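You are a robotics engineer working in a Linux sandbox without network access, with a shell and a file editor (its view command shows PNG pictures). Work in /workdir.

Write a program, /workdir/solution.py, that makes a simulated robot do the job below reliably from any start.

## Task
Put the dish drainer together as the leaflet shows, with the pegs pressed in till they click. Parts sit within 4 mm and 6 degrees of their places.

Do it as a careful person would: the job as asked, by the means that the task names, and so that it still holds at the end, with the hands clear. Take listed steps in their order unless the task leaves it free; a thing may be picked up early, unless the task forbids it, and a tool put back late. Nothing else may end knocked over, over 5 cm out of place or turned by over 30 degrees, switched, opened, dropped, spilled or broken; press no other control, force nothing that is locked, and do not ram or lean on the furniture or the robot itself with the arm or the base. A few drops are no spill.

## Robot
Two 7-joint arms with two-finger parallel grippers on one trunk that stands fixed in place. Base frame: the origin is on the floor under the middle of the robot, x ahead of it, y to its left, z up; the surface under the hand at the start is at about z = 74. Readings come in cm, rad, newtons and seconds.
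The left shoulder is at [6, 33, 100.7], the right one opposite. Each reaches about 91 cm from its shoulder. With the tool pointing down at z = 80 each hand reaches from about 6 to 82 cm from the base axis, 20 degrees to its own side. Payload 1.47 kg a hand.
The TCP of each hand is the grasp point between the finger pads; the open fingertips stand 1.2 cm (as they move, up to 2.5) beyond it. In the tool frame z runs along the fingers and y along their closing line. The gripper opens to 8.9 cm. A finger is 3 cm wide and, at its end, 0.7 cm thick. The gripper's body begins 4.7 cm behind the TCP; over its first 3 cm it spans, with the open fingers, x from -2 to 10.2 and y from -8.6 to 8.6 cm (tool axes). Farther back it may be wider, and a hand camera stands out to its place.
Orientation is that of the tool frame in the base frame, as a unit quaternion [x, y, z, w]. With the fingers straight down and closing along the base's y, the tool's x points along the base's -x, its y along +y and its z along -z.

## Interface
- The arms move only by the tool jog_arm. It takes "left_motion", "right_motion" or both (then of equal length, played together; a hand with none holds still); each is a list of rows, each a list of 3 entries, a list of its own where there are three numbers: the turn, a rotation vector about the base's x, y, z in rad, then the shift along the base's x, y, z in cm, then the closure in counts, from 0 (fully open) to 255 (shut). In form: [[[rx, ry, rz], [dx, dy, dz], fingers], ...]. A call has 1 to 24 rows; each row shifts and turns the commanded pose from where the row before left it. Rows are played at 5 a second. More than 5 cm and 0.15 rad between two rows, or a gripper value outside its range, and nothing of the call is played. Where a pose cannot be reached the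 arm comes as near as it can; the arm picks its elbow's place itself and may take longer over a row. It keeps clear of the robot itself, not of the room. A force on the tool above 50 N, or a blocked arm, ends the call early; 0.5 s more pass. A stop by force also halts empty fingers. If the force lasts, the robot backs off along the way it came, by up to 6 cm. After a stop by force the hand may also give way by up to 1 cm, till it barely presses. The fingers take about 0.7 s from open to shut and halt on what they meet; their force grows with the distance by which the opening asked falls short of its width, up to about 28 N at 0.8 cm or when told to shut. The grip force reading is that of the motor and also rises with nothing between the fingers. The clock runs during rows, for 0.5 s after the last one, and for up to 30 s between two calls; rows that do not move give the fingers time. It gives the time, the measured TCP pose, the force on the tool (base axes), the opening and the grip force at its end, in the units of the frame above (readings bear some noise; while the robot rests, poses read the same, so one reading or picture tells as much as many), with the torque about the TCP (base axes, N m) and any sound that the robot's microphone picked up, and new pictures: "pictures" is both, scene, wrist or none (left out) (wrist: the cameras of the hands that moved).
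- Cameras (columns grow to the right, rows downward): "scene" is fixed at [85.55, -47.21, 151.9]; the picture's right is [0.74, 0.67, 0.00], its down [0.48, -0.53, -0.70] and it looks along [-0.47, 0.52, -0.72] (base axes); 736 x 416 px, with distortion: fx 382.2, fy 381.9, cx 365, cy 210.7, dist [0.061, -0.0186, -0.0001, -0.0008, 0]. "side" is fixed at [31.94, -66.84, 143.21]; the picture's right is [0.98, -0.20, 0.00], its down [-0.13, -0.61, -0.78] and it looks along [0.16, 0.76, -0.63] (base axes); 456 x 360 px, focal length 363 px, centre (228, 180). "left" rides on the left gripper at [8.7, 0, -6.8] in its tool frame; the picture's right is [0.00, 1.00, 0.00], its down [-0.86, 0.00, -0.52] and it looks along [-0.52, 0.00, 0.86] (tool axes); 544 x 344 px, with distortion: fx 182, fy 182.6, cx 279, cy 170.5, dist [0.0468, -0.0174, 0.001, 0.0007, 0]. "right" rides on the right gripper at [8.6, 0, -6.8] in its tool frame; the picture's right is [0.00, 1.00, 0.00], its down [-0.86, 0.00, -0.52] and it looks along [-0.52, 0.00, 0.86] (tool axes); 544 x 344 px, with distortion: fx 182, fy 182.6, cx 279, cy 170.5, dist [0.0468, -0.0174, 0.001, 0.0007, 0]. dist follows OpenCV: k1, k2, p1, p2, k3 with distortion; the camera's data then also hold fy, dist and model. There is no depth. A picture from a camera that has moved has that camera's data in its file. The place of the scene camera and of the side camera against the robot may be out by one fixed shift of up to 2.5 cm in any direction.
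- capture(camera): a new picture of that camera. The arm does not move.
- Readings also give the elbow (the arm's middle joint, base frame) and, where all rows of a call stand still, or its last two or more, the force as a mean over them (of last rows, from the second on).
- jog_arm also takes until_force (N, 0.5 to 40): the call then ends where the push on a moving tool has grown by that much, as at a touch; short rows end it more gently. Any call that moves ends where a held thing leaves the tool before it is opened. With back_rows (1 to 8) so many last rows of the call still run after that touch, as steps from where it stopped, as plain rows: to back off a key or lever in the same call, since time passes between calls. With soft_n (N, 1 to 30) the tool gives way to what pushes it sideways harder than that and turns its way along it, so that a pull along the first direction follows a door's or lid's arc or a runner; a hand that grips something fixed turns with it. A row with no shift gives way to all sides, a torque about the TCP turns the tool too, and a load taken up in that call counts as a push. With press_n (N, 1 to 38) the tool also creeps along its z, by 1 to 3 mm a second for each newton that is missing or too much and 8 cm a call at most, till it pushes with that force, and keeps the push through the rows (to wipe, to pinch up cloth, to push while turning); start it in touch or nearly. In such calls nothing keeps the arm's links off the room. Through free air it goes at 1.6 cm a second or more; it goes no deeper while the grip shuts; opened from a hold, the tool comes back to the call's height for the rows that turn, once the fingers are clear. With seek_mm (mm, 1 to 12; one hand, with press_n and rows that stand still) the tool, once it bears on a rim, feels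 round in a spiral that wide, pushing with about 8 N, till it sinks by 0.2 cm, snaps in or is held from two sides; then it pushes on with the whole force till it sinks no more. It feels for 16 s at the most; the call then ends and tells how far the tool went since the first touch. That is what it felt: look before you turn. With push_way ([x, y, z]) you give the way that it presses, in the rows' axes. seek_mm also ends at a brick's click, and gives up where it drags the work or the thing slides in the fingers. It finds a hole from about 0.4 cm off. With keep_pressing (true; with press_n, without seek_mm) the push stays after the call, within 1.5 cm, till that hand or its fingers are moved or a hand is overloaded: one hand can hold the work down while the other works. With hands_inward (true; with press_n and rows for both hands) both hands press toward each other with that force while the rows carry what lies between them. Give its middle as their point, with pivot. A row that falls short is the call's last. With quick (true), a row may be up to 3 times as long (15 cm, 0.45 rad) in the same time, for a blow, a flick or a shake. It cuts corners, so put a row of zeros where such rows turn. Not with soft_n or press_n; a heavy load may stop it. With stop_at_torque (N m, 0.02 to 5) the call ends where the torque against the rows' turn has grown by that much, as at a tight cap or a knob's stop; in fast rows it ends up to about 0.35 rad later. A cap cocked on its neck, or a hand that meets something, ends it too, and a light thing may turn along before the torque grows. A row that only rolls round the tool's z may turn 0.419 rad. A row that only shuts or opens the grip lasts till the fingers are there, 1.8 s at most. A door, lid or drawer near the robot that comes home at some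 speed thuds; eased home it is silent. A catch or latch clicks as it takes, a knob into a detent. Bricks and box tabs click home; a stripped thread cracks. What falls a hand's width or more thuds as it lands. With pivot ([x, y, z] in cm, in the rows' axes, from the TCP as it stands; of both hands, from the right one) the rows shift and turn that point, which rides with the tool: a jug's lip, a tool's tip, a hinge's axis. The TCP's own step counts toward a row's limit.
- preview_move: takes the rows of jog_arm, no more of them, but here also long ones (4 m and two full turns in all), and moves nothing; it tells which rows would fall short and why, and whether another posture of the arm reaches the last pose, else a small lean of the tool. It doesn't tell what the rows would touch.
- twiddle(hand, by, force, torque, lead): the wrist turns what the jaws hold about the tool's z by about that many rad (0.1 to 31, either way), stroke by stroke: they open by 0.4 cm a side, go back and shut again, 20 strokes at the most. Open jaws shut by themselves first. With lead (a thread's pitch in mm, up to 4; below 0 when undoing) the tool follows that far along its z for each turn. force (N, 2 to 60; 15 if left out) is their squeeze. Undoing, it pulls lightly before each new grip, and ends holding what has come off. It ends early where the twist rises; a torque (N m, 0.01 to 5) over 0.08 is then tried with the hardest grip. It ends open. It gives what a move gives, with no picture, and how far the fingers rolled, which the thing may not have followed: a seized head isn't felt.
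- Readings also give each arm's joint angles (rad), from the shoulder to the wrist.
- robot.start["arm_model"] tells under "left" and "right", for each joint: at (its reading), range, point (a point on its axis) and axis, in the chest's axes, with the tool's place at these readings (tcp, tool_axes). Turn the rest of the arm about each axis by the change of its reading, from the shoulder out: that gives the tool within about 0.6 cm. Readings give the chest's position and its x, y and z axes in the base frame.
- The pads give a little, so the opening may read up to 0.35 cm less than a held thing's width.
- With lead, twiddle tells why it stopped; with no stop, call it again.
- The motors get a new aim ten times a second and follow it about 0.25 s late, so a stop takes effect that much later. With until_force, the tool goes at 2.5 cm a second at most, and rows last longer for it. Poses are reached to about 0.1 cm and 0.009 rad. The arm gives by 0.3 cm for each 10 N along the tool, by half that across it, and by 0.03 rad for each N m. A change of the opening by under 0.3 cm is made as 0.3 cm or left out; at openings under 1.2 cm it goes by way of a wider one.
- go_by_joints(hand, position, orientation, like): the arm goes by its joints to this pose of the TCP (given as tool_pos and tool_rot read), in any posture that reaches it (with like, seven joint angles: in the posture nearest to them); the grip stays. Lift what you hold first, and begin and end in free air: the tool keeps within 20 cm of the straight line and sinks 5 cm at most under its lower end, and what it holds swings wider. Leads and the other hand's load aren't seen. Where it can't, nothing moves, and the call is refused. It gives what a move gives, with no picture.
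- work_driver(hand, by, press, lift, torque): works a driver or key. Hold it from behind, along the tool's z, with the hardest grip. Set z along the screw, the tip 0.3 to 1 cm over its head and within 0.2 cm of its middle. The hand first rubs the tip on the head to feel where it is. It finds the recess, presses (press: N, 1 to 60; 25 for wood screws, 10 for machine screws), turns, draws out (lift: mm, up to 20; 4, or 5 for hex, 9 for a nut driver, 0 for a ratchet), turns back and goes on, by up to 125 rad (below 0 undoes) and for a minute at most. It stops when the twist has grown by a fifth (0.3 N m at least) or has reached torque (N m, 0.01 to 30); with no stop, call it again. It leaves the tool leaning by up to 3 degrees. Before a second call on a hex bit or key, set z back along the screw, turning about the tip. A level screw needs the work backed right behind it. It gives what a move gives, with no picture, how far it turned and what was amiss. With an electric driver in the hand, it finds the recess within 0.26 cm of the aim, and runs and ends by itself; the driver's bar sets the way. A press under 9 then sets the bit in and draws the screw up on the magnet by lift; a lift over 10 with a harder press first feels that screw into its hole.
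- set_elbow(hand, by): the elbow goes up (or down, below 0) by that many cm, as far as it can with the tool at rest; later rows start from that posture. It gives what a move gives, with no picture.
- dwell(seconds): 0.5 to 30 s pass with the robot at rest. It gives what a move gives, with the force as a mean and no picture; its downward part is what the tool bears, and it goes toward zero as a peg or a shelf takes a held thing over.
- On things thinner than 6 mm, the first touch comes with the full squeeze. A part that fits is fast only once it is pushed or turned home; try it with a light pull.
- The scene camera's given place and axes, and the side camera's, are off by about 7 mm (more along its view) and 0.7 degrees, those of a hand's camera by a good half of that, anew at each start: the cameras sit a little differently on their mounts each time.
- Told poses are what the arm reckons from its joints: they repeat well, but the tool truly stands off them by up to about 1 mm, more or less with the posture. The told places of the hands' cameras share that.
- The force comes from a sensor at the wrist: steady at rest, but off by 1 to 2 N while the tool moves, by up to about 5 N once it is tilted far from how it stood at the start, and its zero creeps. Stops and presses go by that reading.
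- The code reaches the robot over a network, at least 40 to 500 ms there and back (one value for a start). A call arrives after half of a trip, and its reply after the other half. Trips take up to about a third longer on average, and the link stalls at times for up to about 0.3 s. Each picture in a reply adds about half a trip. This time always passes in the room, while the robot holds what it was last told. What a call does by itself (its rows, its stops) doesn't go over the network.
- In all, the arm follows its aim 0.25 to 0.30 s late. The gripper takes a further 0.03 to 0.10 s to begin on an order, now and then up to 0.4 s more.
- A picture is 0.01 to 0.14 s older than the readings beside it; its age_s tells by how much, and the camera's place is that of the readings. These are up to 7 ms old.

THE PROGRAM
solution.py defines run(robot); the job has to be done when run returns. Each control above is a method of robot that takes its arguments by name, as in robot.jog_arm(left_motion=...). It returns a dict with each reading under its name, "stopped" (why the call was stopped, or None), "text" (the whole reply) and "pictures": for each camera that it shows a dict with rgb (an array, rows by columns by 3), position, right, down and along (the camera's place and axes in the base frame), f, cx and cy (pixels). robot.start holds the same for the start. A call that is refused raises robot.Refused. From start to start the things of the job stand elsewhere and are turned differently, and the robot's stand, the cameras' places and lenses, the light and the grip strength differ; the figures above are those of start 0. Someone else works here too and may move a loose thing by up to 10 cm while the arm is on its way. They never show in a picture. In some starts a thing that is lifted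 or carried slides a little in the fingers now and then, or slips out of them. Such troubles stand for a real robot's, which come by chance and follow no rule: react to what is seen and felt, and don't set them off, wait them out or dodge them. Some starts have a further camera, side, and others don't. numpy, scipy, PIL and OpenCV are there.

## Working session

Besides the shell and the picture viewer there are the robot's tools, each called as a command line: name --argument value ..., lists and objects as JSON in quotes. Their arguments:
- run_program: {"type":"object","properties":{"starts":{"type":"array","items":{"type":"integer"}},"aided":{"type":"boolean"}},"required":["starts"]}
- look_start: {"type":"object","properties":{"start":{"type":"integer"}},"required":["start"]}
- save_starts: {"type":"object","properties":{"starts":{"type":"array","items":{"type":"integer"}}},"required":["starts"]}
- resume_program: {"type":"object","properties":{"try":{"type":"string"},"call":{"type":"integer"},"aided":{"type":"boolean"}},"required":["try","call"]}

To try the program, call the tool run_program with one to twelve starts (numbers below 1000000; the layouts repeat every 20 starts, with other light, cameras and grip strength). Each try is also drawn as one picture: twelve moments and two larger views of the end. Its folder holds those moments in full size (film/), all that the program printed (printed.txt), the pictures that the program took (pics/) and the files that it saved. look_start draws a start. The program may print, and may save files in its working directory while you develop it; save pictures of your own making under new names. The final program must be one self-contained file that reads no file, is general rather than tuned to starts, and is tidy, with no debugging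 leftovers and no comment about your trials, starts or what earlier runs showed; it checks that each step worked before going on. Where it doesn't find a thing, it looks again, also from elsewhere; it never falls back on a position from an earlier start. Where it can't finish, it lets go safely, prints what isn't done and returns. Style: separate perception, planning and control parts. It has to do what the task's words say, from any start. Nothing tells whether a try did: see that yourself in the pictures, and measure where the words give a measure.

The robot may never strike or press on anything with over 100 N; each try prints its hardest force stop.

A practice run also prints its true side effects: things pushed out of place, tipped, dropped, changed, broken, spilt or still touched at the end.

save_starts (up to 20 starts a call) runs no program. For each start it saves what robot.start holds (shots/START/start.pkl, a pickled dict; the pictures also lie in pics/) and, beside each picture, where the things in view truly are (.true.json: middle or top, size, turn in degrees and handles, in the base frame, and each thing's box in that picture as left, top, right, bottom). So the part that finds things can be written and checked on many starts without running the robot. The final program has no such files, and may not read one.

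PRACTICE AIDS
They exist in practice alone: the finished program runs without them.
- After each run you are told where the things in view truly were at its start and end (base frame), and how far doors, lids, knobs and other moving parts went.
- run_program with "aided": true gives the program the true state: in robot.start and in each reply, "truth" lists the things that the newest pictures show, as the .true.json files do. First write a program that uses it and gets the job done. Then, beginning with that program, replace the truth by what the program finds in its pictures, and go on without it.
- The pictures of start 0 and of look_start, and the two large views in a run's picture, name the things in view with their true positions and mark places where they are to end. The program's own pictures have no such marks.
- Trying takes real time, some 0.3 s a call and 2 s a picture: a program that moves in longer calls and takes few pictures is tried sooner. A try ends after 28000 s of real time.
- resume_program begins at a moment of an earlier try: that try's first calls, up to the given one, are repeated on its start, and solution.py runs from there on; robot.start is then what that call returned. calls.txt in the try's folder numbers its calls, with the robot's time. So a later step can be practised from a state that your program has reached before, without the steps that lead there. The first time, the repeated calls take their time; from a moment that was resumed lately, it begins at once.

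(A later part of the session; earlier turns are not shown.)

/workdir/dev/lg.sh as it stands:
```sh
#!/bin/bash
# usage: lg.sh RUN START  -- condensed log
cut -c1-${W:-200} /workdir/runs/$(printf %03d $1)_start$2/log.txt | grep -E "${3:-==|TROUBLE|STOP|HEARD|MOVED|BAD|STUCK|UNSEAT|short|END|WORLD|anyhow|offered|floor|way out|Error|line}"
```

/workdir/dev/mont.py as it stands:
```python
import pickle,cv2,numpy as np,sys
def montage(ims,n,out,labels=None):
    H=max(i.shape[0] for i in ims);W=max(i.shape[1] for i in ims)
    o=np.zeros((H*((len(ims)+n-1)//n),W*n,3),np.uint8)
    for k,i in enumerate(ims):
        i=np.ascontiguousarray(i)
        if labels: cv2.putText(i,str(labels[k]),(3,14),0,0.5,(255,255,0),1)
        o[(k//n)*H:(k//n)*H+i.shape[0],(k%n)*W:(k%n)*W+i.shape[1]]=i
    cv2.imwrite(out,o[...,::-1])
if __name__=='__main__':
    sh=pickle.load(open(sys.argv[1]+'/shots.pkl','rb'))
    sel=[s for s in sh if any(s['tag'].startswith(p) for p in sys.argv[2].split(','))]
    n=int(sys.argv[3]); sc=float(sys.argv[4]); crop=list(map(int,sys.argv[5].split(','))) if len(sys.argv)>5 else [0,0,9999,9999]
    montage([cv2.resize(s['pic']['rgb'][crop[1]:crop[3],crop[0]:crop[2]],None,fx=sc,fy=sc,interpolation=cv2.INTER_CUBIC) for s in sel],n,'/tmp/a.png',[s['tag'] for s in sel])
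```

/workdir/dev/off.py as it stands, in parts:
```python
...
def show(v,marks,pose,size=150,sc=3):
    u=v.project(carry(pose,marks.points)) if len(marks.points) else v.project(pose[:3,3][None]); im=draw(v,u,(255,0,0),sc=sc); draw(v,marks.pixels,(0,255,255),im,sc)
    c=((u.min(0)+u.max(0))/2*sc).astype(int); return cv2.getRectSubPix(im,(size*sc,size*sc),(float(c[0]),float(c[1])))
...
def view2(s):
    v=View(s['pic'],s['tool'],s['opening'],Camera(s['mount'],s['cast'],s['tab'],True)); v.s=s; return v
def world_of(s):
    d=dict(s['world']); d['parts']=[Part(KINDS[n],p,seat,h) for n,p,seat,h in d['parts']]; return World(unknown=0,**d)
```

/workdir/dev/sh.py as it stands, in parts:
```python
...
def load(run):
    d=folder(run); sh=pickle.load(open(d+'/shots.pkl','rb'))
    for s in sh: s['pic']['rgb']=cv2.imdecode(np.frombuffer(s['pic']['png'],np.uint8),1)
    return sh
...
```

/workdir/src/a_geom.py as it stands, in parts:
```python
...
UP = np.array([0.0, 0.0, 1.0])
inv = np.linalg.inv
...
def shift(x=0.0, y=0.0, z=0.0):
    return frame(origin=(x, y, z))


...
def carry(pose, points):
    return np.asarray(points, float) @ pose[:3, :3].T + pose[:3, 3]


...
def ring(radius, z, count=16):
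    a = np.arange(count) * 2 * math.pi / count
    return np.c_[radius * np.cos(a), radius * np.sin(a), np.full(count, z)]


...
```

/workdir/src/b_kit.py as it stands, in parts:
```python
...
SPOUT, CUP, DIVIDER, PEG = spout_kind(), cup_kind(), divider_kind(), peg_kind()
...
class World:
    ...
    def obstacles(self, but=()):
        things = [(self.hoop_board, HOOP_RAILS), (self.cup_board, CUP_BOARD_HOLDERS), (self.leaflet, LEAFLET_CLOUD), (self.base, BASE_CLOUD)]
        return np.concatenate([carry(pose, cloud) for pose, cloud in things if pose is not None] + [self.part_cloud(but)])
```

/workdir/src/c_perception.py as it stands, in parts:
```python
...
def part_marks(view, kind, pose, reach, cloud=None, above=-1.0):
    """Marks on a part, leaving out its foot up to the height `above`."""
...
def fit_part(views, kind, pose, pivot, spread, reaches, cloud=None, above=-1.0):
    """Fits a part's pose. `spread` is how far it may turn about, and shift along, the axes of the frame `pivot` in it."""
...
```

```bash
cd /workdir && sed -n 331,630p src/d_plan.py
```

```text
            tool, way, least = part.pose @ hold.tool_in_part, hold.way(part.pose), 0.25 if part.astray else 0.45
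            if over_floor(self.world, tool, hold.width) < TIP_ROOM - 0.01 or room_on_way(obstacles, tool, hold.width, way, 0) < least:
                continue
            for spare in (1.4, 0.9) if hold.width == WALL else (2.4, 1.4, 0.9):
                opening = min(FULL_OPENING, hold.width + spare)
                room = clearance(self.world, obstacles, tool, opening, way)
                if room >= least and (hold.fitting or room_on_way(own, tool, opening, way) > 0.25):
                    for arm in arms:
                        cost = self.strain(arm, terrain, part.kind, part.pose, hold) + 0.3 * (arm.shoulder[1] * part.pose[1, 3] < 0)
                        if cost < math.inf:
                            yield Transfer(arm, hold, opening, None, hold.cost + cost + max(0, 1 - room) + (spare < 1) + self.whim())
                    break

    def place(self, arm, terrain, obstacles, kind, target, hold):
        tool = target @ hold.tool_in_part
        room = min(clearance(self.world, obstacles, tool, hold.release, hold.way(target)),
                   clearance(self.world, obstacles, tool, hold.width))
        return self.strain(arm, terrain, kind, target, hold) + max(0, 0.8 - room) if room >= 0.3 else math.inf

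    def unblocked(self, kind, targets, ignore=()):
        """The targets that no loose part is in the way of."""
        loose = self.world.part_cloud([*self.world.seated(), *ignore])
        return [target for target in targets if room_for(kind, target, loose) > 0.8]

    def best_target(self, arm, targets):
        """Of some poses, the one that the arm can best bring its load to as it holds it now, or None."""
        obstacles, terrain = self.world.obstacles(), Terrain(self.world)
        targets = self.unblocked(arm.load, targets)
        costs = [self.place(arm, terrain, obstacles, arm.load, target, arm.hold) for target in targets]
        return targets[np.argmin(costs)] if min(costs, default=math.inf) < math.inf else None

    def transfer(self, part, picks, targets, ignore=()):
        """The best of the picks that brings the part to one of the target poses, or None."""
        obstacles, terrain = self.world.obstacles([part, *ignore]), Terrain(self.world, [part, *ignore])
        targets, best = self.unblocked(part.kind, targets, [part, *ignore]), Transfer(None, None, 0, None, math.inf)
        for pick in picks if targets else ():
            if pick.hold.cost >= best.cost:
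                break
            for target in targets if pick.cost < best.cost else ():
                cost = pick.cost + self.place(pick.arm, terrain, obstacles, part.kind, target, pick.hold)
                if cost < best.cost:
                    best = replace(pick, target=target, cost=cost)
        return best if best.arm else None

    def to_seat(self, part, seat, ignore=()):
        picks = self.picks(part, seat_holds(part.kind), ignore)
        return self.transfer(part, picks, alike(part.kind, self.world.base @ seat), ignore)

    def free_spots(self, kind, but=()):
        """Poses on the cup board where a part would stand free, the roomiest first."""
        world = self.world
        obstacles = np.r_[world.obstacles(but), carry(world.base @ STEPS[0][1], box_skin((-3, 9), (-7, 7), (0, 9), 1.5))]
        obstacles = obstacles[obstacles[:, 2] > world.table + BOARD_TOP + 0.3]
        reach = norm(kind.size[:2]) / 2
        spots = []
        for x, y in grid(span(-BOARD_HALF[0] + reach, BOARD_HALF[0] - reach, 2), span(-BOARD_HALF[1] + reach, BOARD_HALF[1] - reach, 2)):
            pose = world.cup_board @ shift(x, y, BOARD_TOP)
            spots.append((norm(obstacles[:, :2] - pose[:2, 3], axis=1).min() - reach, pose))
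        chosen = []
        for room, pose in sorted(spots, key=lambda spot: -spot[0]):
            if room > 1.0 and all(gap(pose, other) > 4.5 for other in chosen):
                chosen.append(pose)
        return chosen[:6]

    def any_picks(self, part, ignore=()):
        holds = sorted(self.holds_on(part) + (seat_holds(part.kind) if tilt_of(part.pose) < 30 else []), key=lambda hold: hold.cost)
        return self.picks(part, holds, ignore)

    def resting_poses(self, kind, pose, spot):
        """Poses on a free spot for a part that is in `pose` now: upright if it nearly is, else in the same attitude."""
        attitude = np.eye(4) if kind in (CUP, SPOUT) and tilt_of(pose) < 30 else frame(pose[:3, :3])
        points = carry(attitude, kind.cloud)
        resting = shift(*-points.mean(axis=0)[:2], -points[:, 2].min()) @ attitude
        return [spot @ turn("z", angle) @ resting for angle in range(0, 360, 45)]

    def aside(self, part, then):
        """A Transfer of the part to a free spot, after which the plan `then()` can be made; or None."""
        old, picks = part.pose, list(itertools.islice(self.any_picks(part), 16))
        for spot in self.free_spots(part.kind, [part]) if picks else ():
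            moves = []
            for target in self.resting_poses(part.kind, old, spot):
                move = self.transfer(part, picks, [target])
                if move:
                    part.pose = move.target
                    follow = then()
                    part.pose = old
                    moves += [(move.cost + 2 * follow.cost, move)] if follow else []
            if moves:
                return min(moves, key=lambda entry: entry[0])[1]
        return None

    def make_way(self, part, seat):
        """For a part that can't go to its seat: (part to set aside, its Transfer), or None."""
        others = [other for other in self.world.parts if other.seat is None and not other.in_holder and other is not part]
        plan = self.to_other_hand if part.astray else self.to_seat

        def first_pick(ignore=()):
            return next(self.any_picks(part, ignore), None)

        options = [(other, lambda: plan(part, seat)) for other in others if plan(part, seat, [other])]
        if not part.in_holder and not part.astray:
            options.append((part, lambda: plan(part, seat)))
            if first_pick():
                options.append((part, lambda: plan(part, seat, others)))
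            else:
                options += [(other, first_pick) for other in others if first_pick([other])]
        for moved, then in options:
            move = self.aside(moved, then)
            if move:
                return moved, move
        return None

    def fitting_holds(self, arm, kind, seat, ignore=()):
        """Some of the cheapest holds with which the arm can put a part into the seat."""
        obstacles, terrain = self.world.obstacles(ignore), Terrain(self.world, ignore)
        targets, found = self.unblocked(kind, alike(kind, self.world.base @ seat), ignore), []
        for hold in seat_holds(kind):
            costs = (self.place(arm, terrain, obstacles, kind, target, hold) for target in targets)
            cost = next((cost for cost in costs if cost < math.inf), None)
            if cost is not None:
                found.append(replace(hold, cost=hold.cost + cost))
            if len(found) == 24:
                break
        return found

    def meeting(self, giver, given, kind, holds):
        """The Transfer by which the other arm takes a part out of the giver's hand with one of the holds, or None."""
        taker, terrain, moves = giver.other, Terrain(self.world), []
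        for hold, room in itertools.islice(open_beside(given, kind, holds), 5):
            costs = [(giver.strain(pose @ given.tool_in_part) + cost, pose) for pose, cost in meeting_poses(terrain, giver, given, hold, kind)]
            for cost, pose in costs:
                tool = pose @ hold.tool_in_part
                cost += taker.strain(tool) + taker.strain(tool @ shift(z=-HAND_OVER_WAY)) + self.whim() if cost < math.inf else 0
                moves.append(Transfer(taker, hold, min(FULL_OPENING, hold.width + 2.4), pose, cost + hold.cost + max(0, 1.5 - room)))
        return min((move for move in moves if move.cost < math.inf), key=lambda move: move.cost, default=None)

    def hand_over(self, giver, given, kind, fitting):
        """The meeting after which the taker can fit the part; else one after which the giver can take it back and fit it.

        `fitting` gives each arm's fitting holds.
        """
        move = self.meeting(giver, given, kind, fitting[giver.other])
        if move is None and fitting[giver]:
            sides = np.r_[np.eye(3), -np.eye(3)]
            holds = [hold for down in sides[sides @ given.tool_in_part[:3, 2] < 0.4] for hold in any_holds(kind, down) if hold.head_on and hold.cost < 4]
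            holds = (hold for hold, _ in open_beside(given, kind, sorted(holds, key=lambda hold: hold.cost))
                     if next(open_beside(hold, kind, fitting[giver]), None))
            move = self.meeting(giver, given, kind, holds)
            return move and replace(move, cost=move.cost + 3)
        return move

    def to_other_hand(self, part, seat, ignore=()):
        """The best pick after which the part can get to its seat by way of the other hand, or None."""
        fitting = {arm: self.fitting_holds(arm, part.kind, seat, [part, *ignore]) for arm in self.arms.values()}
        picks = list(itertools.islice(self.any_picks(part, ignore), 60)) if any(fitting.values()) else []
        picks.sort(key=lambda pick: pick.cost + 3 * (next(open_beside(pick.hold, part.kind, fitting[pick.arm.other]), None) is None))
        moves = (replace(pick, cost=pick.cost + meeting.cost) for pick in picks[:12]
                 for meeting in [self.hand_over(pick.arm, pick.hold, part.kind, fitting)] if meeting)
        return min(itertools.islice(moves, 4), key=lambda move: move.cost, default=None)

    def next_move(self, kind, seat):
        """The part to take up next for the seat, and its Transfer; that has a target only if the part is just set aside.

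        Parts that have fallen come first. None if nothing helps.
        """
        parts = self.world.loose(kind)
        fallen, standing = [part for part in parts if part.astray], [part for part in parts if not part.astray]
        for group, plan in ((fallen, self.to_seat), (fallen, self.to_other_hand), (standing, self.to_seat),
                            (parts, self.make_way), (standing, self.to_other_hand)):
            moves = [(part, plan(part, seat)) for part in group]
            moves = [move if plan == self.make_way else (part, replace(move, target=None)) for part, move in moves if move]
            if moves:
                return min(moves, key=lambda move: move[1].cost)
        return None

    def resting_place(self, arm):
        """A pose on a free spot where the arm can put its load down, or None."""
        pose = arm.pose @ arm.held
        return self.best_target(arm, [target for spot in self.free_spots(arm.load) for target in self.resting_poses(arm.load, pose, spot)])

    def way_out(self, part, hold):
        """The shift by which a part in the fingers gets out from under other parts, so that it can be lifted."""
        others, obstacles = self.world.part_cloud([part]), cKDTree(self.world.obstacles([part]))
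        points, tool = carry(part.pose, part.kind.cloud), part.pose @ hold.tool_in_part

        def covered(step):
            rise = (points + step)[:, None] + span(1, PARTS_HEIGHT, 0.4)[:, None] * UP
            return distances(others, rise.reshape(-1, 3)).min() < 0.4

        if not covered(np.zeros(3)):
            return np.zeros(3)
        steps = [length * unit(ray + rise * UP) for length in range(2, 14) for rise in (0.15, 0.4, 0.8) for ray in ring(1, 0, 24)]
        for step in steps:
            touches = sum((obstacles.query(points + share * step)[0] < 0.3).sum() for share in span(1 / norm(step), 1, 0.5 / norm(step)))
            if not touches and not covered(step) and room_on_way(obstacles.data, tool, hold.width, unit(step), norm(step)) > 0.2:
                return step
        return np.zeros(3)


HAND_OVER_WAY = 13.0


def open_beside(given, kind, holds, least=0.5):
    """(hold, room) for those of the holds that a second hand can take while the first keeps the hold `given`."""
    giver = carry(given.tool_in_part, hand_cloud(given.release))
    for hold in holds:
        tool, opening = hold.tool_in_part, min(FULL_OPENING, hold.width + 2.4)
        if tool[:3, 2] @ given.tool_in_part[:3, 2] < 0.45:
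            room = room_on_way(giver, tool, opening, -tool[:3, 2], 6)
            if room > least and (hold.fitting or room_on_way(kind.cloud, tool, opening, -tool[:3, 2], 6) > 0.4):
                yield hold, room


def meeting_poses(terrain, giver, given, taken, kind):
    """(pose, cost) for a part between the two hands, each pointing at it from its own side."""
    a, b = given.tool_in_part[:3, 2], taken.tool_in_part[:3, 2]
    across = unit(a - b)
    down = unit(a + b + 1e-3 * np.cross(across, (0.5, 0.6, 0.7)))
    axes = np.c_[np.cross(across * giver.side, down), -across * giver.side, -down]
    middle = (given.point + taken.point) / 2
    body = np.r_[kind.cloud[::3], carry(given.tool_in_part, hand_body(given.width)), carry(taken.tool_in_part, hand_body(taken.width)),
                 carry(taken.tool_in_part @ shift(z=-HAND_OVER_WAY), WRIST_SWEEP)]
    for pitch, roll, yaw in itertools.product(range(-90, 91, 30) if a @ b < -0.8 else (0, -30, -60), (0, 25, -25), (0, 25, -25)):
        pose = shift(46, 0, terrain.ceiling + 3) @ turn("z", yaw) @ turn("x", roll) @ turn("y", pitch) @ frame(axes.T) @ shift(*-middle)
        yield terrain.hover(pose, body), (abs(roll) + abs(yaw)) / 80 + abs(pitch) / 200


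def viewpoint(arm, terrain, body, target, distance, side, slant):
    """A reachable tool pose from which the camera sees the target from about that side, or None."""
    for off in (slant, slant - 12, slant + 12, slant - 24, slant - 36, slant - 48):
        for extra in (0, 3, 6, 10):
            tool = looking_at(target, distance + extra, arm.bearing(target) + side, off)
            if terrain.lift(tool, body) == 0:
                if arm.strain(tool) < 0.8:
                    return tool
                break
    return None


def viewpoints(arm, terrain, body, targets, distance, count, slants, sides=range(-135, 136, 15)):
    """Up to `count` viewpoints on well spread sides; they take turns at the targets and the slants."""
    sides = [side for side in sides if viewpoint(arm, terrain, body, targets[0], distance, side, slants[0]) is not None]
    picks = sorted(set(np.rint(np.linspace(0, len(sides) - 1, count)).astype(int))) if sides else []
    poses = [viewpoint(arm, terrain, body, targets[n % len(targets)], distance, sides[k], slants[n % len(slants)])
             for n, k in enumerate(picks)]
    return [pose for pose in poses if pose is not None]


def view_of_base(arm, terrain, body, base, tool):
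    """A pose, turned like `tool` and as near the base's best view as the arm gets, from which to measure the base."""
    sight = (tool @ turn("y", VIEW_AIM - CAMERA_LEAN))[:3, 2]
    best = carry(base, (0, 0, BASE_RIM)) - 23 * sight - carry(tool, CAMERA_IN_TOOL)
    for share in (0.7, 0.4, 0):
        pose = terrain.hover(shift(*(share * best[:2]), max(best[2], 3)) @ tool, body)
        if arm.strain(pose) < math.inf:
            return pose
    return terrain.hover(tool, body)


def showing_height(kind):
    """How high over its seat a part is held to be measured; a low hoop has to show above the tall ones."""
    return 8.0 if kind is LOW_HOOP else kind.entry + 1.5


def taking_views(taker, giver, terrain, pose, hold):
    """Poses from which the taker looks at the part at `pose` in the giver's hand; the last is where it sets out to take it."""
    busy = np.r_[giver.figure(giver.joints, giver.opening), carry(pose, giver.load.cloud)]
    tool = pose @ hold.tool_in_part
    swung = [tool @ turn(axis, angle) @ shift(z=-HAND_OVER_WAY) for axis, angle in (("x", 28), ("y", 20), ("x", -28), ("y", -20))]
    usable = [view for view in swung if taker.strain(view) < 2 and terrain.lift(view, taker.body) == 0
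              and room_on_way(busy, view, FULL_OPENING, UP, 0) >= 2]
    return usable[:3] + [tool @ shift(z=-HAND_OVER_WAY)]


def watching(watcher, terrain, worker, point):
    """A pose from which the watcher sees what the worker holds at `point` along the closing line, clear of the worker; or None."""
    busy, body = worker.figure(worker.joints, worker.opening), watcher.body
    closing, options = worker.pose[:3, 1], []
    for azimuth, off, distance in itertools.product(range(0, 360, 20), (55, 40, -40, -55), (27, 33)):
        tool = looking_at(point, distance, azimuth, off)
        squareness = abs(unit(carry(tool, CAMERA_IN_TOOL) - point) @ closing)
        if squareness > 0.35 and terrain.lift(tool, body) == 0:
            options.append((watcher.strain(tool) + 3 * (1 - squareness) + distance / 15, tool))
    for cost, tool in sorted(options, key=lambda option: option[0]):
        if cost == math.inf:
            break
        way = [watcher.solve(pose) for pose in watcher.path(watcher.pose, watcher.joints, tool)[::-2]]
        if all(joints is None or distances(watcher.figure(joints, watcher.opening), busy).min() > 6 for joints in way):
            return tool
    return None


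def gripped(hold, seen):
    """The hold as it is once the pads have centred the part, seen at `seen` in the tool frame, and turned it square to themselves."""
    planned = inv(hold.tool_in_part)
    matrix = rotation((0, rotvec(seen @ inv(planned))[1], 0)) @ planned[:3, :3]
    return replace(hold, tool_in_part=inv(frame(matrix, carry(seen, hold.point) * (1, 0, 1) - matrix @ hold.point)))
```

```bash
cd /workdir/dev && export OMP_NUM_THREADS=1 && cat sh.py | head -20; cat b3.py b4.py; cat > endtilt.py <<'E'
import sys,glob,pickle,numpy as np
for d in sorted(glob.glob('/workdir/runs/0[01]*_start*'))[-int(sys.argv[1]):]:
    try: sh=pickle.load(open(d+'/shots.pkl','rb'))
    except Exception: continue
    T={}
    for s in sh:
        if s['tag'].endswith('end'):
            for t in s['truth']: T[t['name']]=t
    if 'drainer base' not in T: continue
    b=T['drainer base']; a=np.radians(b['yaw']); R=np.array([[np.cos(a),np.sin(a)],[-np.sin(a),np.cos(a)]])
    print(d[-11:],' '.join(f"{n.split()[-2][:1] if n[-1].isdigit() else n.split()[-1][:3]}{t.get('tilt',0) or 0}({(R@(np.array(t['centre'][:2])-b['centre'][:2]))[0]:.2f})" for n,t in sorted(T.items()) if 'hoop' in n and 'board' not in n))
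print(sorted(T)); print(T[[n for n in T if 'cup' in n][0]])
E
python3 endtilt.py 24
```

```text
import pickle,cv2,numpy as np,sys,re,glob
sys.path.insert(0,'/workdir/dev')
from mont import montage
def folder(run):
    a=str(run).split('.'); return glob.glob(f'/workdir/runs/{int(a[0]):03d}_start'+(a[1] if len(a)>1 else '*'))[0]
def load(run):
    d=folder(run); sh=pickle.load(open(d+'/shots.pkl','rb'))
    for s in sh: s['pic']['rgb']=cv2.imdecode(np.frombuffer(s['pic']['png'],np.uint8),1)
    return sh
if __name__=='__main__':
    sel=[s for s in load(sys.argv[1]) if re.fullmatch(sys.argv[2],s['tag'])]
    n=int(sys.argv[3]); sc=float(sys.argv[4]); crop=list(map(int,sys.argv[5].split(','))) if len(sys.argv)>5 else [0,0,9999,9999]
    montage([cv2.resize(s['pic']['rgb'][crop[1]:crop[3],crop[0]:crop[2]],None,fx=sc,fy=sc,interpolation=cv2.INTER_CUBIC) for s in sel],n,'/tmp/a.png',[s['tag'] for s in sel])
from b2 import *
P=pairs(sys.argv[1:]); rng=np.random.default_rng(0); rows=[]
def grab(held,k,*fits): D['f']=fits
off.dbg_fits=grab
for n,own,others,k,held,pivot,cloud,c in P:
    foot=np.array([[0,0,0.]]) if k not in HOOPS else k.pieces[0][[0,-1]]
    for s in (0,0.35,0.6,1.1):
        a=rng.uniform(0,6.28); prior=held@pivot@shift(s*np.cos(a),0,s*np.sin(a))@turn('y',rng.normal()*2*(s>0))@inv(pivot)
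        fit_in_hand(own,others,k,prior,pivot,cloud); e,u,b=D['f']
        def err(f): d=carry(inv(held)@f.pose,foot)-foot; return norm(d[:,:2],axis=1).max(),abs(d[:,2]).max()
        rows.append((n,k.name,s,u.matched,u.sought,b.matched,b.sought,offset_between(k,b.pose,e.pose),*err(e),*err(b)))
pickle.dump(rows,open('/tmp/b3_'+sys.argv[1]+'.pkl','wb'))
import pickle,glob,numpy as np
rows=[r for f in glob.glob('/tmp/b3_*.pkl') for r in pickle.load(open(f,'rb'))]
for k in dict.fromkeys(r[1] for r in rows):
    print(k)
    for s in (0,0.35,0.6,1.1):
        print('  ',s,' '.join(f"{r[0][-2:]}:{r[5]-r[3]:+d}/{r[5]/max(r[6],1)-r[3]/max(r[4],1):.2f}({r[8]:.1f},{r[9]:.1f}>{r[10]:.1f},{r[11]:.1f})".replace('0.','.') for r in rows if r[1]==k and r[2]==s))
/006_start0 hoo0(4.54) hoo0(-2.69)
/008_start2 hoo0(0.90) hoo4(-13.75)
/008_start3 hoo0(0.90) hoo0(-13.51)
/008_start5 hoo90(-1.75) hoo4(-20.68)
/008_start7 hoo0(4.48) hoo0(-13.51)
/010_start1 hoo0(0.85) hoo90(-9.42)
/010_start2 hoo0(0.90) hoo0(-13.56)
/010_start4 hoo0(0.96) hoo0(-13.46)
/010_start5 hoo0(0.95) hoo0(-13.45)
/010_start8 hoo0(-39.35) hoo90(-6.43)
/010_start9 hoo0(0.95) hoo5(-13.76)
/013_start2 hoo0(0.80) hoo0(-13.53)
/014_start6 hoo0(0.95) hoo0(-13.44)
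/014_start8 hoo0(0.80) hoo0(-13.50)
['cup divider', 'cutlery cup', 'cutlery cup board', 'drain spout', 'drainer base', 'glass peg', 'hoop board', 'leaflet', 'low hoop', 'tall hoop']
{'name': 'cutlery cup', 'centre': [55.3, 1.6, 79.6], 'size': [5.6, 9.0, 9.5], 'yaw': -87.0, 'tilt': 0, 'foot_top_z': [74.9, 84.4]}
```

```bash
cd /workdir && awk '/== 0spo/{c++} /== 1tal/{exit} c' runs/014_start8/log.txt | cut -c1-230 | head -60
```

```text
== 0spo_ right cost 0.2 lean 0 w 3.4 at [0.3 0.  1.3] fitting True aside False t 179.2 call 102
 part see 297 343 [ 0.    0.12 -0.01] T d=[0.06 0.02 0.01] yaw=0.2 tilt=0/0.0
   latest 93 117
 part pre 392 445 [ 0.01 -0.    0.  ] T d=[0.05 0.02 0.01] yaw=0.1 tilt=0/0.0
   latest 97 102
 part at 501 576 [ 0.01 -0.01  0.  ] T d=[0.04 0.03 0.01] yaw=0.1 tilt=0/0.0
   latest 114 131
 grip 3.4 27.5 [ 0.4  0.1 -0.7]
 held lift 3.4 prior T d=[ 0.03 -0.06  0.05] yaw=0.3 tilt=0/0.5 81/87 -> T d=[-0.07 -0.04  0.07] yaw=0.2 tilt=0/1.1
 base hover 73 73 [ 0.   -0.   -0.04] -0.1 [0.   0.01 0.02 0.03] T d=[ 0.11 -0.  ] yaw=0.5
 held hover 3.4 prior T d=[-0.12 -0.08 -0.13] yaw=0.5 tilt=4/0.5 80/87 -> T d=[ 0.   -0.07  0.02] yaw=0.5 tilt=4/1.7
 watcher (array([31.07, -0.01, 98.66]), 37)
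 base near 110 118 [ 0.02  0.   -0.06] -0.18 [0.   0.01 0.01 0.03] T d=[ 0.09 -0.01] yaw=0.6
  side base 93 137 [-0.05 -0.1  -0.09] T d=[0.14 0.09] yaw=0.3
 held near 3.4 prior T d=[ 0.13  0.08 -0.04] yaw=-0.5 tilt=2/0.2 | 73/84 [ 0.13  0.07 -0.04] [-0.  -0.1] | 94/108 [ 0.14  0.07 -0.05] [-0.  -0.1] | 93/106 [ 0.16  0.07 -0.08] [-0.  -0.3] -> T d=[-0.01  0.02 -0.  ] yaw=-0.5 tilt=2/
 in [0 0] [-0.04  0.    2.12] call 143
  side base 96 137 [-0.01  0.02 -0.02] T d=[ 0.11 -0.02] yaw=0.6
 held near 3.4 prior T d=[-0.04  0.01 -0.02] yaw=-0.5 tilt=2/0.2 | 63/84 [-0.02  0.01 -0.02] [ 0.  -0.2] | 85/106 [-0.02  0.01 -0.03] [ 0.  -0.2] | 89/108 [-0.01  0.01 -0.04] [-0.  -0.4] -> T d=[-0.02 -0.    0.  ] yaw=-0.5 tilt=2/
 in [0.15 0.  ] [-0.1   0.2   2.06] call 148
  side base 97 137 [-0.01  0.01 -0.02] T d=[ 0.11 -0.02] yaw=0.6
 held near 3.4 prior T d=[-0.06 -0.04 -0.01] yaw=-0.5 tilt=2/0.2 | 72/85 [ 0.   -0.04 -0.02] [-0.1 -0.4] | 92/108 [ 0.   -0.04 -0.02] [-0.1 -0.4] | 92/108 [ 0.   -0.04 -0.02] [-0.  -0.6] -> T d=[-0.06 -0.    0.01] yaw=-0.5 tilt=2/
 in [-0.15  0.  ] [ 0.04 -0.18  2.23] call 159
  side base 98 138 [-0.01  0.01 -0.01] T d=[ 0.1  -0.01] yaw=0.6
 held near 3.4 prior T d=[-0.04 -0.03 -0.01] yaw=-0.5 tilt=2/0.3 | 73/85 [-0.04 -0.   -0.  ] [-0.  -0.1] | 89/108 [-0.04 -0.   -0.  ] [-0.  -0.1] | 90/108 [-0.05 -0.    0.01] [-0.   0.1] -> T d=[ 0.   -0.03 -0.01] yaw=-0.5 tilt=2/
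 in [0.   0.15] [-0.15  0.05  2.01] call 167
  side base 94 137 [-0.02  0.01 -0.02] T d=[ 0.11 -0.02] yaw=0.6
 held near 3.4 prior T d=[-0.02 -0.06  0.02] yaw=-0.1 tilt=1/0.1 | 74/83 [ 0.04 -0.    0.01] [-0.  -0.1] | 96/106 [ 0.04 -0.    0.02] [-0.  -0.1] | 96/107 [ 0.04 -0.    0.02] [-0. -0.] -> T d=[-0.06 -0.06  0.  ] yaw=-0.1 tilt=1/0.
 in [-0.   -0.15] [0.17 0.02 2.2 ] call 178
  side base 94 138 [-0.01  0.01 -0.02] T d=[ 0.1  -0.02] yaw=0.6
 held near 3.4 prior T d=[-0.02 -0.02  0.05] yaw=-0.6 tilt=1/0.1 | 80/85 [ 0.01  0.02 -0.02] [-0.   0.2] | 100/108 [ 0.01  0.02 -0.02] [-0.   0.2] | 101/108 [ 0.02  0.02 -0.02] [-0.   0.3] -> T d=[-0.03 -0.04  0.07] yaw=-0.6 tilt=
 in [0.11 0.11] [-0.05  0.12  2.04] call 186
  side base 94 137 [-0.01  0.03 -0.03] T d=[ 0.11 -0.04] yaw=0.6
 held near 3.4 prior T d=[-0.08 -0.07  0.  ] yaw=-0.2 tilt=2/0.1 | 74/83 [-0.01 -0.03 -0.01] [-0. -0.] | 95/105 [-0.01 -0.04 -0.01] [-0. -0.] | 95/106 [-0.02 -0.04 -0.  ] [-0. -0.] -> T d=[-0.06 -0.03  0.02] yaw=-0.3 tilt=2/0.1
 in [-0.11 -0.11] [ 0.14 -0.04  0.11] call 194
  MOVED drain spout [46.1 -5.4 79.9] [46.1 -5.6 75.9] -87.0 4 0spo_out call 197
  side base 105 142 [-0.01  0.02 -0.02] T d=[ 0.11 -0.03] yaw=0.6
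 stands spout out 112 151 [ 0.02  0.09 -0.12] T d=[ 0.07 -0.04 -0.07] yaw=1.0 tilt=4/5.2
```

```bash
cd /workdir && for d in runs/013_start2 runs/014_start6 runs/014_start8 runs/010_start9 runs/010_start4; do echo $d; grep -h " stands" $d/log.txt | sed -E 's/ stands (.*) (out|end|again) ([0-9]+) ([0-9]+) \[([^]]*)\] T d=\[([^]]*)\].*tilt=([^ ]*).*/\1 \2 \3\/\4 \7 [\5];/' | sed 's/ hoop//; s/  */ /g' | tr '\n' ' ' | cut -c1-1400; echo; done
```

```text
runs/013_start2
spout out 115/163 4/5.4 [-0.07 -0.05 -0.1 ]; tall out 34/54 0/0.5 [-0. 0.02 -0.05]; tall out 50/54 4/3.3 [ 0.02 -0.29 -0.08]; tall out 39/67 0/1.1 [-0.04 -0.03 -0.02]; tall out 47/60 0/0.8 [-0.04 -0.1 0.37]; low out 34/37 3/2.3 [-0.02 -0.2 -0.11]; low out 24/27 0/0.6 [-0.08 -0.03 0. ]; cup out 88/111 0/0.8 [ 0.18 -0.2 -0.22]; divider out 58/60 0/0.5 [-0.09 -0.07 0.13]; peg out 76/84 1/0.4 [0.02 0.04 0.01]; peg out 78/81 2/1.0 [-0.09 0.12 0.04]; peg out 75/83 1/0.3 [0.08 0.03 0.09]; spout end 181/295 4/3.0 [-0.02 -0.05 -0.33]; tall end 113/152 0/0.7 [ 0.04 -0.04 -0.08]; tall end 99/137 5/3.4 [-0.02 -0.38 -0. ]; tall end 137/157 0/0.7 [ 0.03 -0.01 -0.07]; tall end 128/153 0/0.5 [-0.03 -0.05 -0.11]; low end 74/82 0/0.6 [ 0.05 0.02 -0.16]; low end 93/103 0/0.7 [ 0.02 0.01 -0.14]; cup end 187/227 0/0.4 [-0.06 0. -0.3 ]; divider end 118/133 0/0.2 [-0.07 -0.05 -0. ]; peg end 176/187 0/0.4 [ 0.05 0.02 -0.04]; peg end 218/231 1/1.0 [ 0.01 0.1 -0.06]; peg end 212/229 1/0.7 [ 0.01 0.05 -0.06]; 

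runs/014_start6
spout out 128/147 4/1.0 [-0.03 0.11 -0.19]; tall out 39/48 0/0.5 [ 0.02 -0.02 -0.06]; tall out 52/61 0/0.4 [-0.03 0.01 -0.03]; tall out 58/64 0/0.3 [-0.02 0.01 -0.09]; tall out 56/60 0/1.0 [-0.01 0.01 -0.06]; low out 23/27 0/0.5 [-0.04 0.02 0.05]; low out 22/26 0/0.1 [-0.01 -0.04 -0.07]; cup out 74/101 0/0.4 [-0.04 -0.18 -0.19]; divider out 57/57 0/0.2 [-0.03 0.11 0.02]; peg out 75/81 1/0.4 [-0.02 0.06 0.02]; peg out 71/74 1/0.5 [0.04 0.06 0.09]; peg out 66/79 1/0.3 [ 0.06 0.05 -0.04]; spout end 177/216 4/2.3 [-0.06 0.15 -0.25]; tall end 134/157 0/0.6 [ 0.01 -0.01 -0.02]; tall end 141/158 0/0.2 [-0.03 0.01 -0.03]; tall end 122/144 0/0.8 [-0.01 -0.05 -0.06]; tall end 146/171 0/0.5 [ 0.04 -0.01 -0.13]; low end 96/106 0/0.4 [-0.01 0. -0.16]; low end 102/112 0/0.5 [-0.04 -0.04 -0.13]; cup end 178/261 0/0.2 [ 0.02 -0.1 -0.31]; divider end 159/163 0/0.1 [-0.13 0.03 -0.05]; peg end 276/294 1/0.3 [-0.05 0.05 -0.05]; peg end 218/235 1/0.6 [-0.02 0.06 -0.07]; peg end 198/210 1/0.5 [-0.05 0.01 -0.08]; 

runs/014_start8
spout out 112/151 4/5.2 [ 0.02 0.09 -0.12]; tall out 34/46 0/0.4 [ 0.06 -0.06 0.02]; tall out 44/53 3/2.5 [-0.01 0.18 0.03]; tall out 54/61 3/2.0 [0.03 0.17 0.18]; tall out 53/64 4/3.5 [-0.04 -0.3 -0.06]; low out 31/33 0/0.1 [-0.07 0.02 -0.05]; low out 26/29 0/0.6 [ 0.04 -0. -0.08]; cup out 87/112 0/0.1 [-0.1 0.04 -0.16]; divider out 57/59 0/0.2 [0.02 0.1 0.06]; peg out 82/87 1/0.5 [0.04 0.07 0.04]; peg out 81/83 1/0.5 [-0. 0.12 0.03]; peg out 78/83 1/0.6 [-0. 0.1 -0.02]; spout end 183/226 4/2.5 [-0.01 0.07 -0.41]; tall end 128/145 0/0.1 [ 0.04 0.01 -0.04]; tall end 135/157 4/4.3 [ 0.02 0.32 -0.05]; tall end 132/138 5/4.1 [ 0.01 0.34 -0.1 ]; tall end 143/170 5/4.4 [ 0. -0.34 -0.09]; low end 94/110 0/0.2 [-0.02 0.02 -0.15]; low end 101/109 0/0.3 [ 0.04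 -0. -0.09]; cup end 168/238 0/0.5 [-0.01 0.04 -0.35]; divider end 105/107 0/0.3 [ 0. 0.07 -0.05]; peg end 285/304 0/0.4 [ 0.06 0.02 -0.02]; peg end 216/243 1/0.5 [ 0. 0.06 -0.04]; peg end 209/225 1/0.9 [-0.04 0.05 -0.03]; 

runs/010_start9

runs/010_start4
```

```bash
cd /workdir/dev && export OMP_NUM_THREADS=1 && grep -h -A12 "== 7cup" ../runs/014_start6/log.txt | grep -E "part|held" | cut -c1-170; grep -h "^ *cup " ../runs/01[34]*/log.txt; cat > c1.py <<'E'
from off import *
sh=load('14.8'); ss=[s for s in sh if s['tag'].endswith('end')]
w=world_of(ss[-1]); cup=[p for p in w.parts if p.kind is CUP][0]
ims=[]
for s in ss[:6]:
    v=view2(s); m=part_marks(v,CUP,cup.pose,0.5,w.obstacles([cup]),2.0); ims.append(show(v,m,cup.pose,130,3))
montage(ims,3,'/tmp/a.png')
E
python3 c1.py
```

```text
 part see 166 230 [-0.09 -0.02 -0.01] T d=[-0.01 -0.06 -0.03] yaw=0.1 tilt=0/0.0
 part pre 211 310 [-0.01 -0.01 -0.  ] T d=[ 0.01 -0.05 -0.03] yaw=0.2 tilt=0/0.0
 part at 275 379 [-0.03 -0.02  0.  ] T d=[ 0.04 -0.03 -0.03] yaw=0.1 tilt=0/0.1
  STOP 808 lift stopped in row 5 (right hand): the held thing left the tool; the commanded pose is now the measured one 1.79 3.86 [24.09, 52.01, 108.1] [47.83, -32.64, 86
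 part see 165 211 [-0.    0.   -0.03] T d=[-0.06 -0.06 -0.04] yaw=0.1 tilt=0/0.0
 part pre 220 291 [-0.01 -0.   -0.  ] T d=[-0.05 -0.05 -0.03] yaw=0.1 tilt=0/0.0
 part at 281 359 [-0.03 -0.01 -0.  ] T d=[-0.03 -0.05 -0.03] yaw=0.1 tilt=0/0.0
 held lift 5.62 prior T d=[ 0.05 -0.06  0.07] yaw=0.4 tilt=0/0.1 51/56 -> T d=[ 0.06 -0.08  0.1 ] yaw=0.4 tilt=0/0.5
 held hover 5.62 prior T d=[ 0.04 -0.   -0.  ] yaw=-0.1 tilt=0/0.5 50/57 -> T d=[0.01 0.02 0.08] yaw=-0.1 tilt=0/0.3
   cup [ 32.31 -42.13  74.89] T d=[-0.02 -0.07 -0.04] yaw=0.1 tilt=0/0.0
   cup [ 47.92 -32.53  74.88] T d=[-0.13 -0.06 -0.03] yaw=-0.5 tilt=0/0.0
   cup [ 47.84 -32.51  74.89] T d=[-0.05 -0.08 -0.04] yaw=0.1 tilt=0/0.0
   cup [ 47.84 -32.53  74.89] T d=[-0.04 -0.07 -0.04] yaw=0.0 tilt=0/0.0
   cup [ 47.71 -32.42  74.52] T d=[0.03 0.13 0.33] yaw=0.0 tilt=0/1.4 BAD
   cup [ 47.93 -32.53  74.89] T d=[-0.14 -0.06 -0.04] yaw=-0.3 tilt=0/0.0
   cup [ 48.16 -32.44  74.5 ] T d=[-0.1  -0.12  0.35] yaw=-0.8 tilt=0/1.7 BAD
   cup [ 47.93 -32.51  74.88] T d=[-0.14 -0.08 -0.03] yaw=-0.7 tilt=0/0.0
   cup [ 47.89 -32.51  74.89] T d=[-0.1  -0.08 -0.04] yaw=-0.3 tilt=0/0.0
   cup [49.15 -9.72 74.28] T d=[-0.18 -0.02  0.38] yaw=0.8 tilt=7/5.5 BAD
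   cup [ 56.16 -15.74  74.47] T d=[-0.12 -0.05  0.38] yaw=0.6 tilt=0/1.3 BAD
```

View /tmp/a.png

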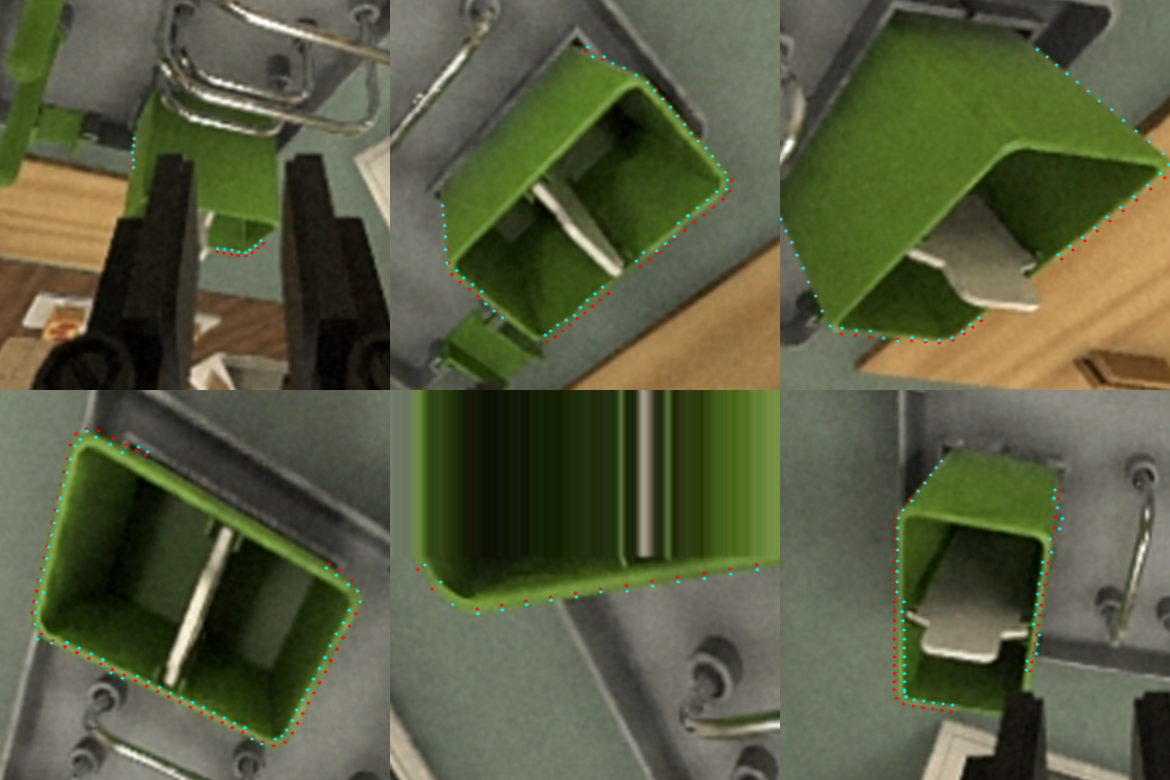

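```bash
cd /workdir/dev && export OMP_NUM_THREADS=1 && cat > c2.py <<'E'
from off import *
sets=[]
for r in ('14.8','14.6','13.2'):
    sh=load(r); ss=[s for s in sh if s['tag'].endswith('end')][:6]
    w=world_of([s for s in sh if s['tag'].endswith('end')][-1]); cup=[p for p in w.parts if p.kind is CUP][0]
    sets.append(([view2(s) for s in ss],cup.pose,w.obstacles([cup]),2.0))
    ss=[s for s in sh if re.fullmatch('7cup_R*(see|pre|at)',s['tag'])][-5:]
    w=world_of(ss[-1]); cup=[p for p in w.parts if p.kind is CUP][0]
    sets.append(([view2(s) for s in ss],cup.pose,w.obstacles([cup]),-1))
def outl(inset,corner=0.6):
    return np.concatenate([ring(corner-inset, 0)[np.arange(4 * k, 4 * k + 5) % 16] + (sx * (4.5 - corner), sy * (2.8 - corner), 0) for k, (sx, sy) in enumerate(((1, 1), (-1, 1), (-1, -1), (1, -1)))])
for name,p in dict(old=np.r_[outl(0),outl(0)+9.45*UP],low=np.r_[outl(0),outl(0)+9.25*UP],bev=np.r_[outl(0),outl(0)+9.25*UP,outl(.12)+9.45*UP],thin=np.r_[outl(.05),outl(.05)+9.45*UP],thin2=np.r_[outl(.05),outl(.05)+9.35*UP],thin3=np.r_[outl(.08),outl(.08)+9.45*UP],r9=np.r_[outl(.04,.8),outl(.04,.8)+9.4*UP]).items():
    CUP.pieces=[p]; out=[]
    for vs,pose,cloud,above in sets:
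        f=fit_part(vs,CUP,pose,shift(z=1),(.01,.01,.01,.1,.1,.15),(.6,.3,.2),cloud,above)
        out.append(f"{f.share:.2f} {(carry(inv(pose)@f.pose,CUP.middle)-CUP.middle)[2]:+.2f}")
    print(name,' | '.join(out))
E
python3 c2.py
```

```text
old 0.69 -0.35 | 0.73 -0.07 | 0.69 -0.31 | 0.79 -0.05 | 0.82 -0.30 | 0.73 -0.05
low 0.71 -0.17 | 0.77 +0.13 | 0.68 -0.12 | 0.80 +0.12 | 0.82 -0.11 | 0.75 +0.15
bev 0.75 -0.19 | 0.73 +0.07 | 0.69 -0.17 | 0.81 +0.07 | 0.83 -0.18 | 0.72 +0.08
thin 0.80 -0.25 | 0.71 +0.00 | 0.69 -0.25 | 0.86 +0.03 | 0.78 -0.23 | 0.74 +0.01
thin2 0.79 -0.15 | 0.72 +0.10 | 0.69 -0.16 | 0.87 +0.11 | 0.79 -0.14 | 0.74 +0.10
thin3 0.77 -0.17 | 0.64 +0.03 | 0.72 -0.22 | 0.84 +0.04 | 0.77 -0.20 | 0.72 +0.04
r9 0.70 -0.21 | 0.70 +0.06 | 0.62 -0.23 | 0.82 +0.05 | 0.72 -0.19 | 0.69 +0.05
```

```bash
cd /workdir && W=190 dev/lg.sh 14 8 "==|TROUBLE|STOP|MOVED|WORLD|anyhow|   cup|Error" | cut -c1-190 | sed -n 1,70p
```

```text
WORLD t 127.4 12 base T d=[ 0.12 -0.01] yaw=0.4
   cup [49.15 -9.72 74.28] T d=[-0.18 -0.02  0.38] yaw=0.8 tilt=7/5.5 BAD
== 0cup_ right cost 0.0 lean 5 w 5.6 at [0.  0.  7.8] fitting True aside True t 127.4 call 75
== 0spo_ right cost 0.2 lean 0 w 3.4 at [0.3 0.  1.3] fitting True aside False t 179.2 call 102
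  MOVED drain spout [46.1 -5.4 79.9] [46.1 -5.6 75.9] -87.0 4 0spo_out call 197
== 1tal_ left cost 0.0 lean 20 w 0.6 at [0.  0.  9.5] fitting True aside False t 299.7 call 198
== 2tal_ left cost 0.0 lean 20 w 0.6 at [0.  0.  9.5] fitting True aside False t 359.5 call 233
== 3tal_ left cost 0.0 lean 20 w 0.6 at [0.  0.  9.5] fitting True aside False t 435.1 call 291
== 4tal_ left cost 0.0 lean 20 w 0.6 at [0.  0.  9.5] fitting True aside False t 494.4 call 325
== 5low_ left cost 0.0 lean 20 w 0.6 at [0.  0.  6.1] fitting True aside False t 549.7 call 359
== 6low_ left cost 0.0 lean 20 w 0.6 at [0.  0.  6.1] fitting True aside False t 605.6 call 394
== 7cup_ right cost 0.0 lean 0 w 5.6 at [0.  0.  7.8] fitting True aside False t 650.3 call 419
  MOVED cutlery cup [ 49.5 -22.5  79.6] [ 56.  -15.9  79.6] -90.0 0 7cup_see call 423
TROUBLE 7cup_see the cup isn't where it was call 429
WORLD t 764.3 12 base T d=[ 0.08 -0.02] yaw=0.5
   cup [ 56.16 -15.74  74.47] T d=[-0.12 -0.05  0.38] yaw=0.6 tilt=0/1.3 BAD
== 7cup_ right cost 0.7 lean 11 w 5.6 at [0.  0.  7.8] fitting True aside False t 764.3 call 479
  STOP 512 near stopped in row 2 (right hand): it sank and bears again, or is held from two sides; the commanded pose is now the measured one 1.81 5.59 [52.72, 17.4, 101.47] [55.25, 1.53, 83
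  MOVED cutlery cup [55.6  1.5 82.7] [55.4  1.6 79.6] -87.0 0 7cup_out call 515
== 8div_ right cost 0.0 lean 0 w 0.3 at [ 0.   0.  10.3] fitting True aside False t 833.9 call 516
== 9peg_ right cost 0.1 lean 0 w 1.25 at [0.  0.  9.7] fitting True aside False t 896.7 call 556
== 10peg_ right cost 0.0 lean 0 w 1.25 at [0.  0.  9.7] fitting True aside False t 948.0 call 584
== 11peg_ right cost 0.0 lean 0 w 1.25 at [0.  0.  9.7] fitting True aside False t 992.3 call 615
```

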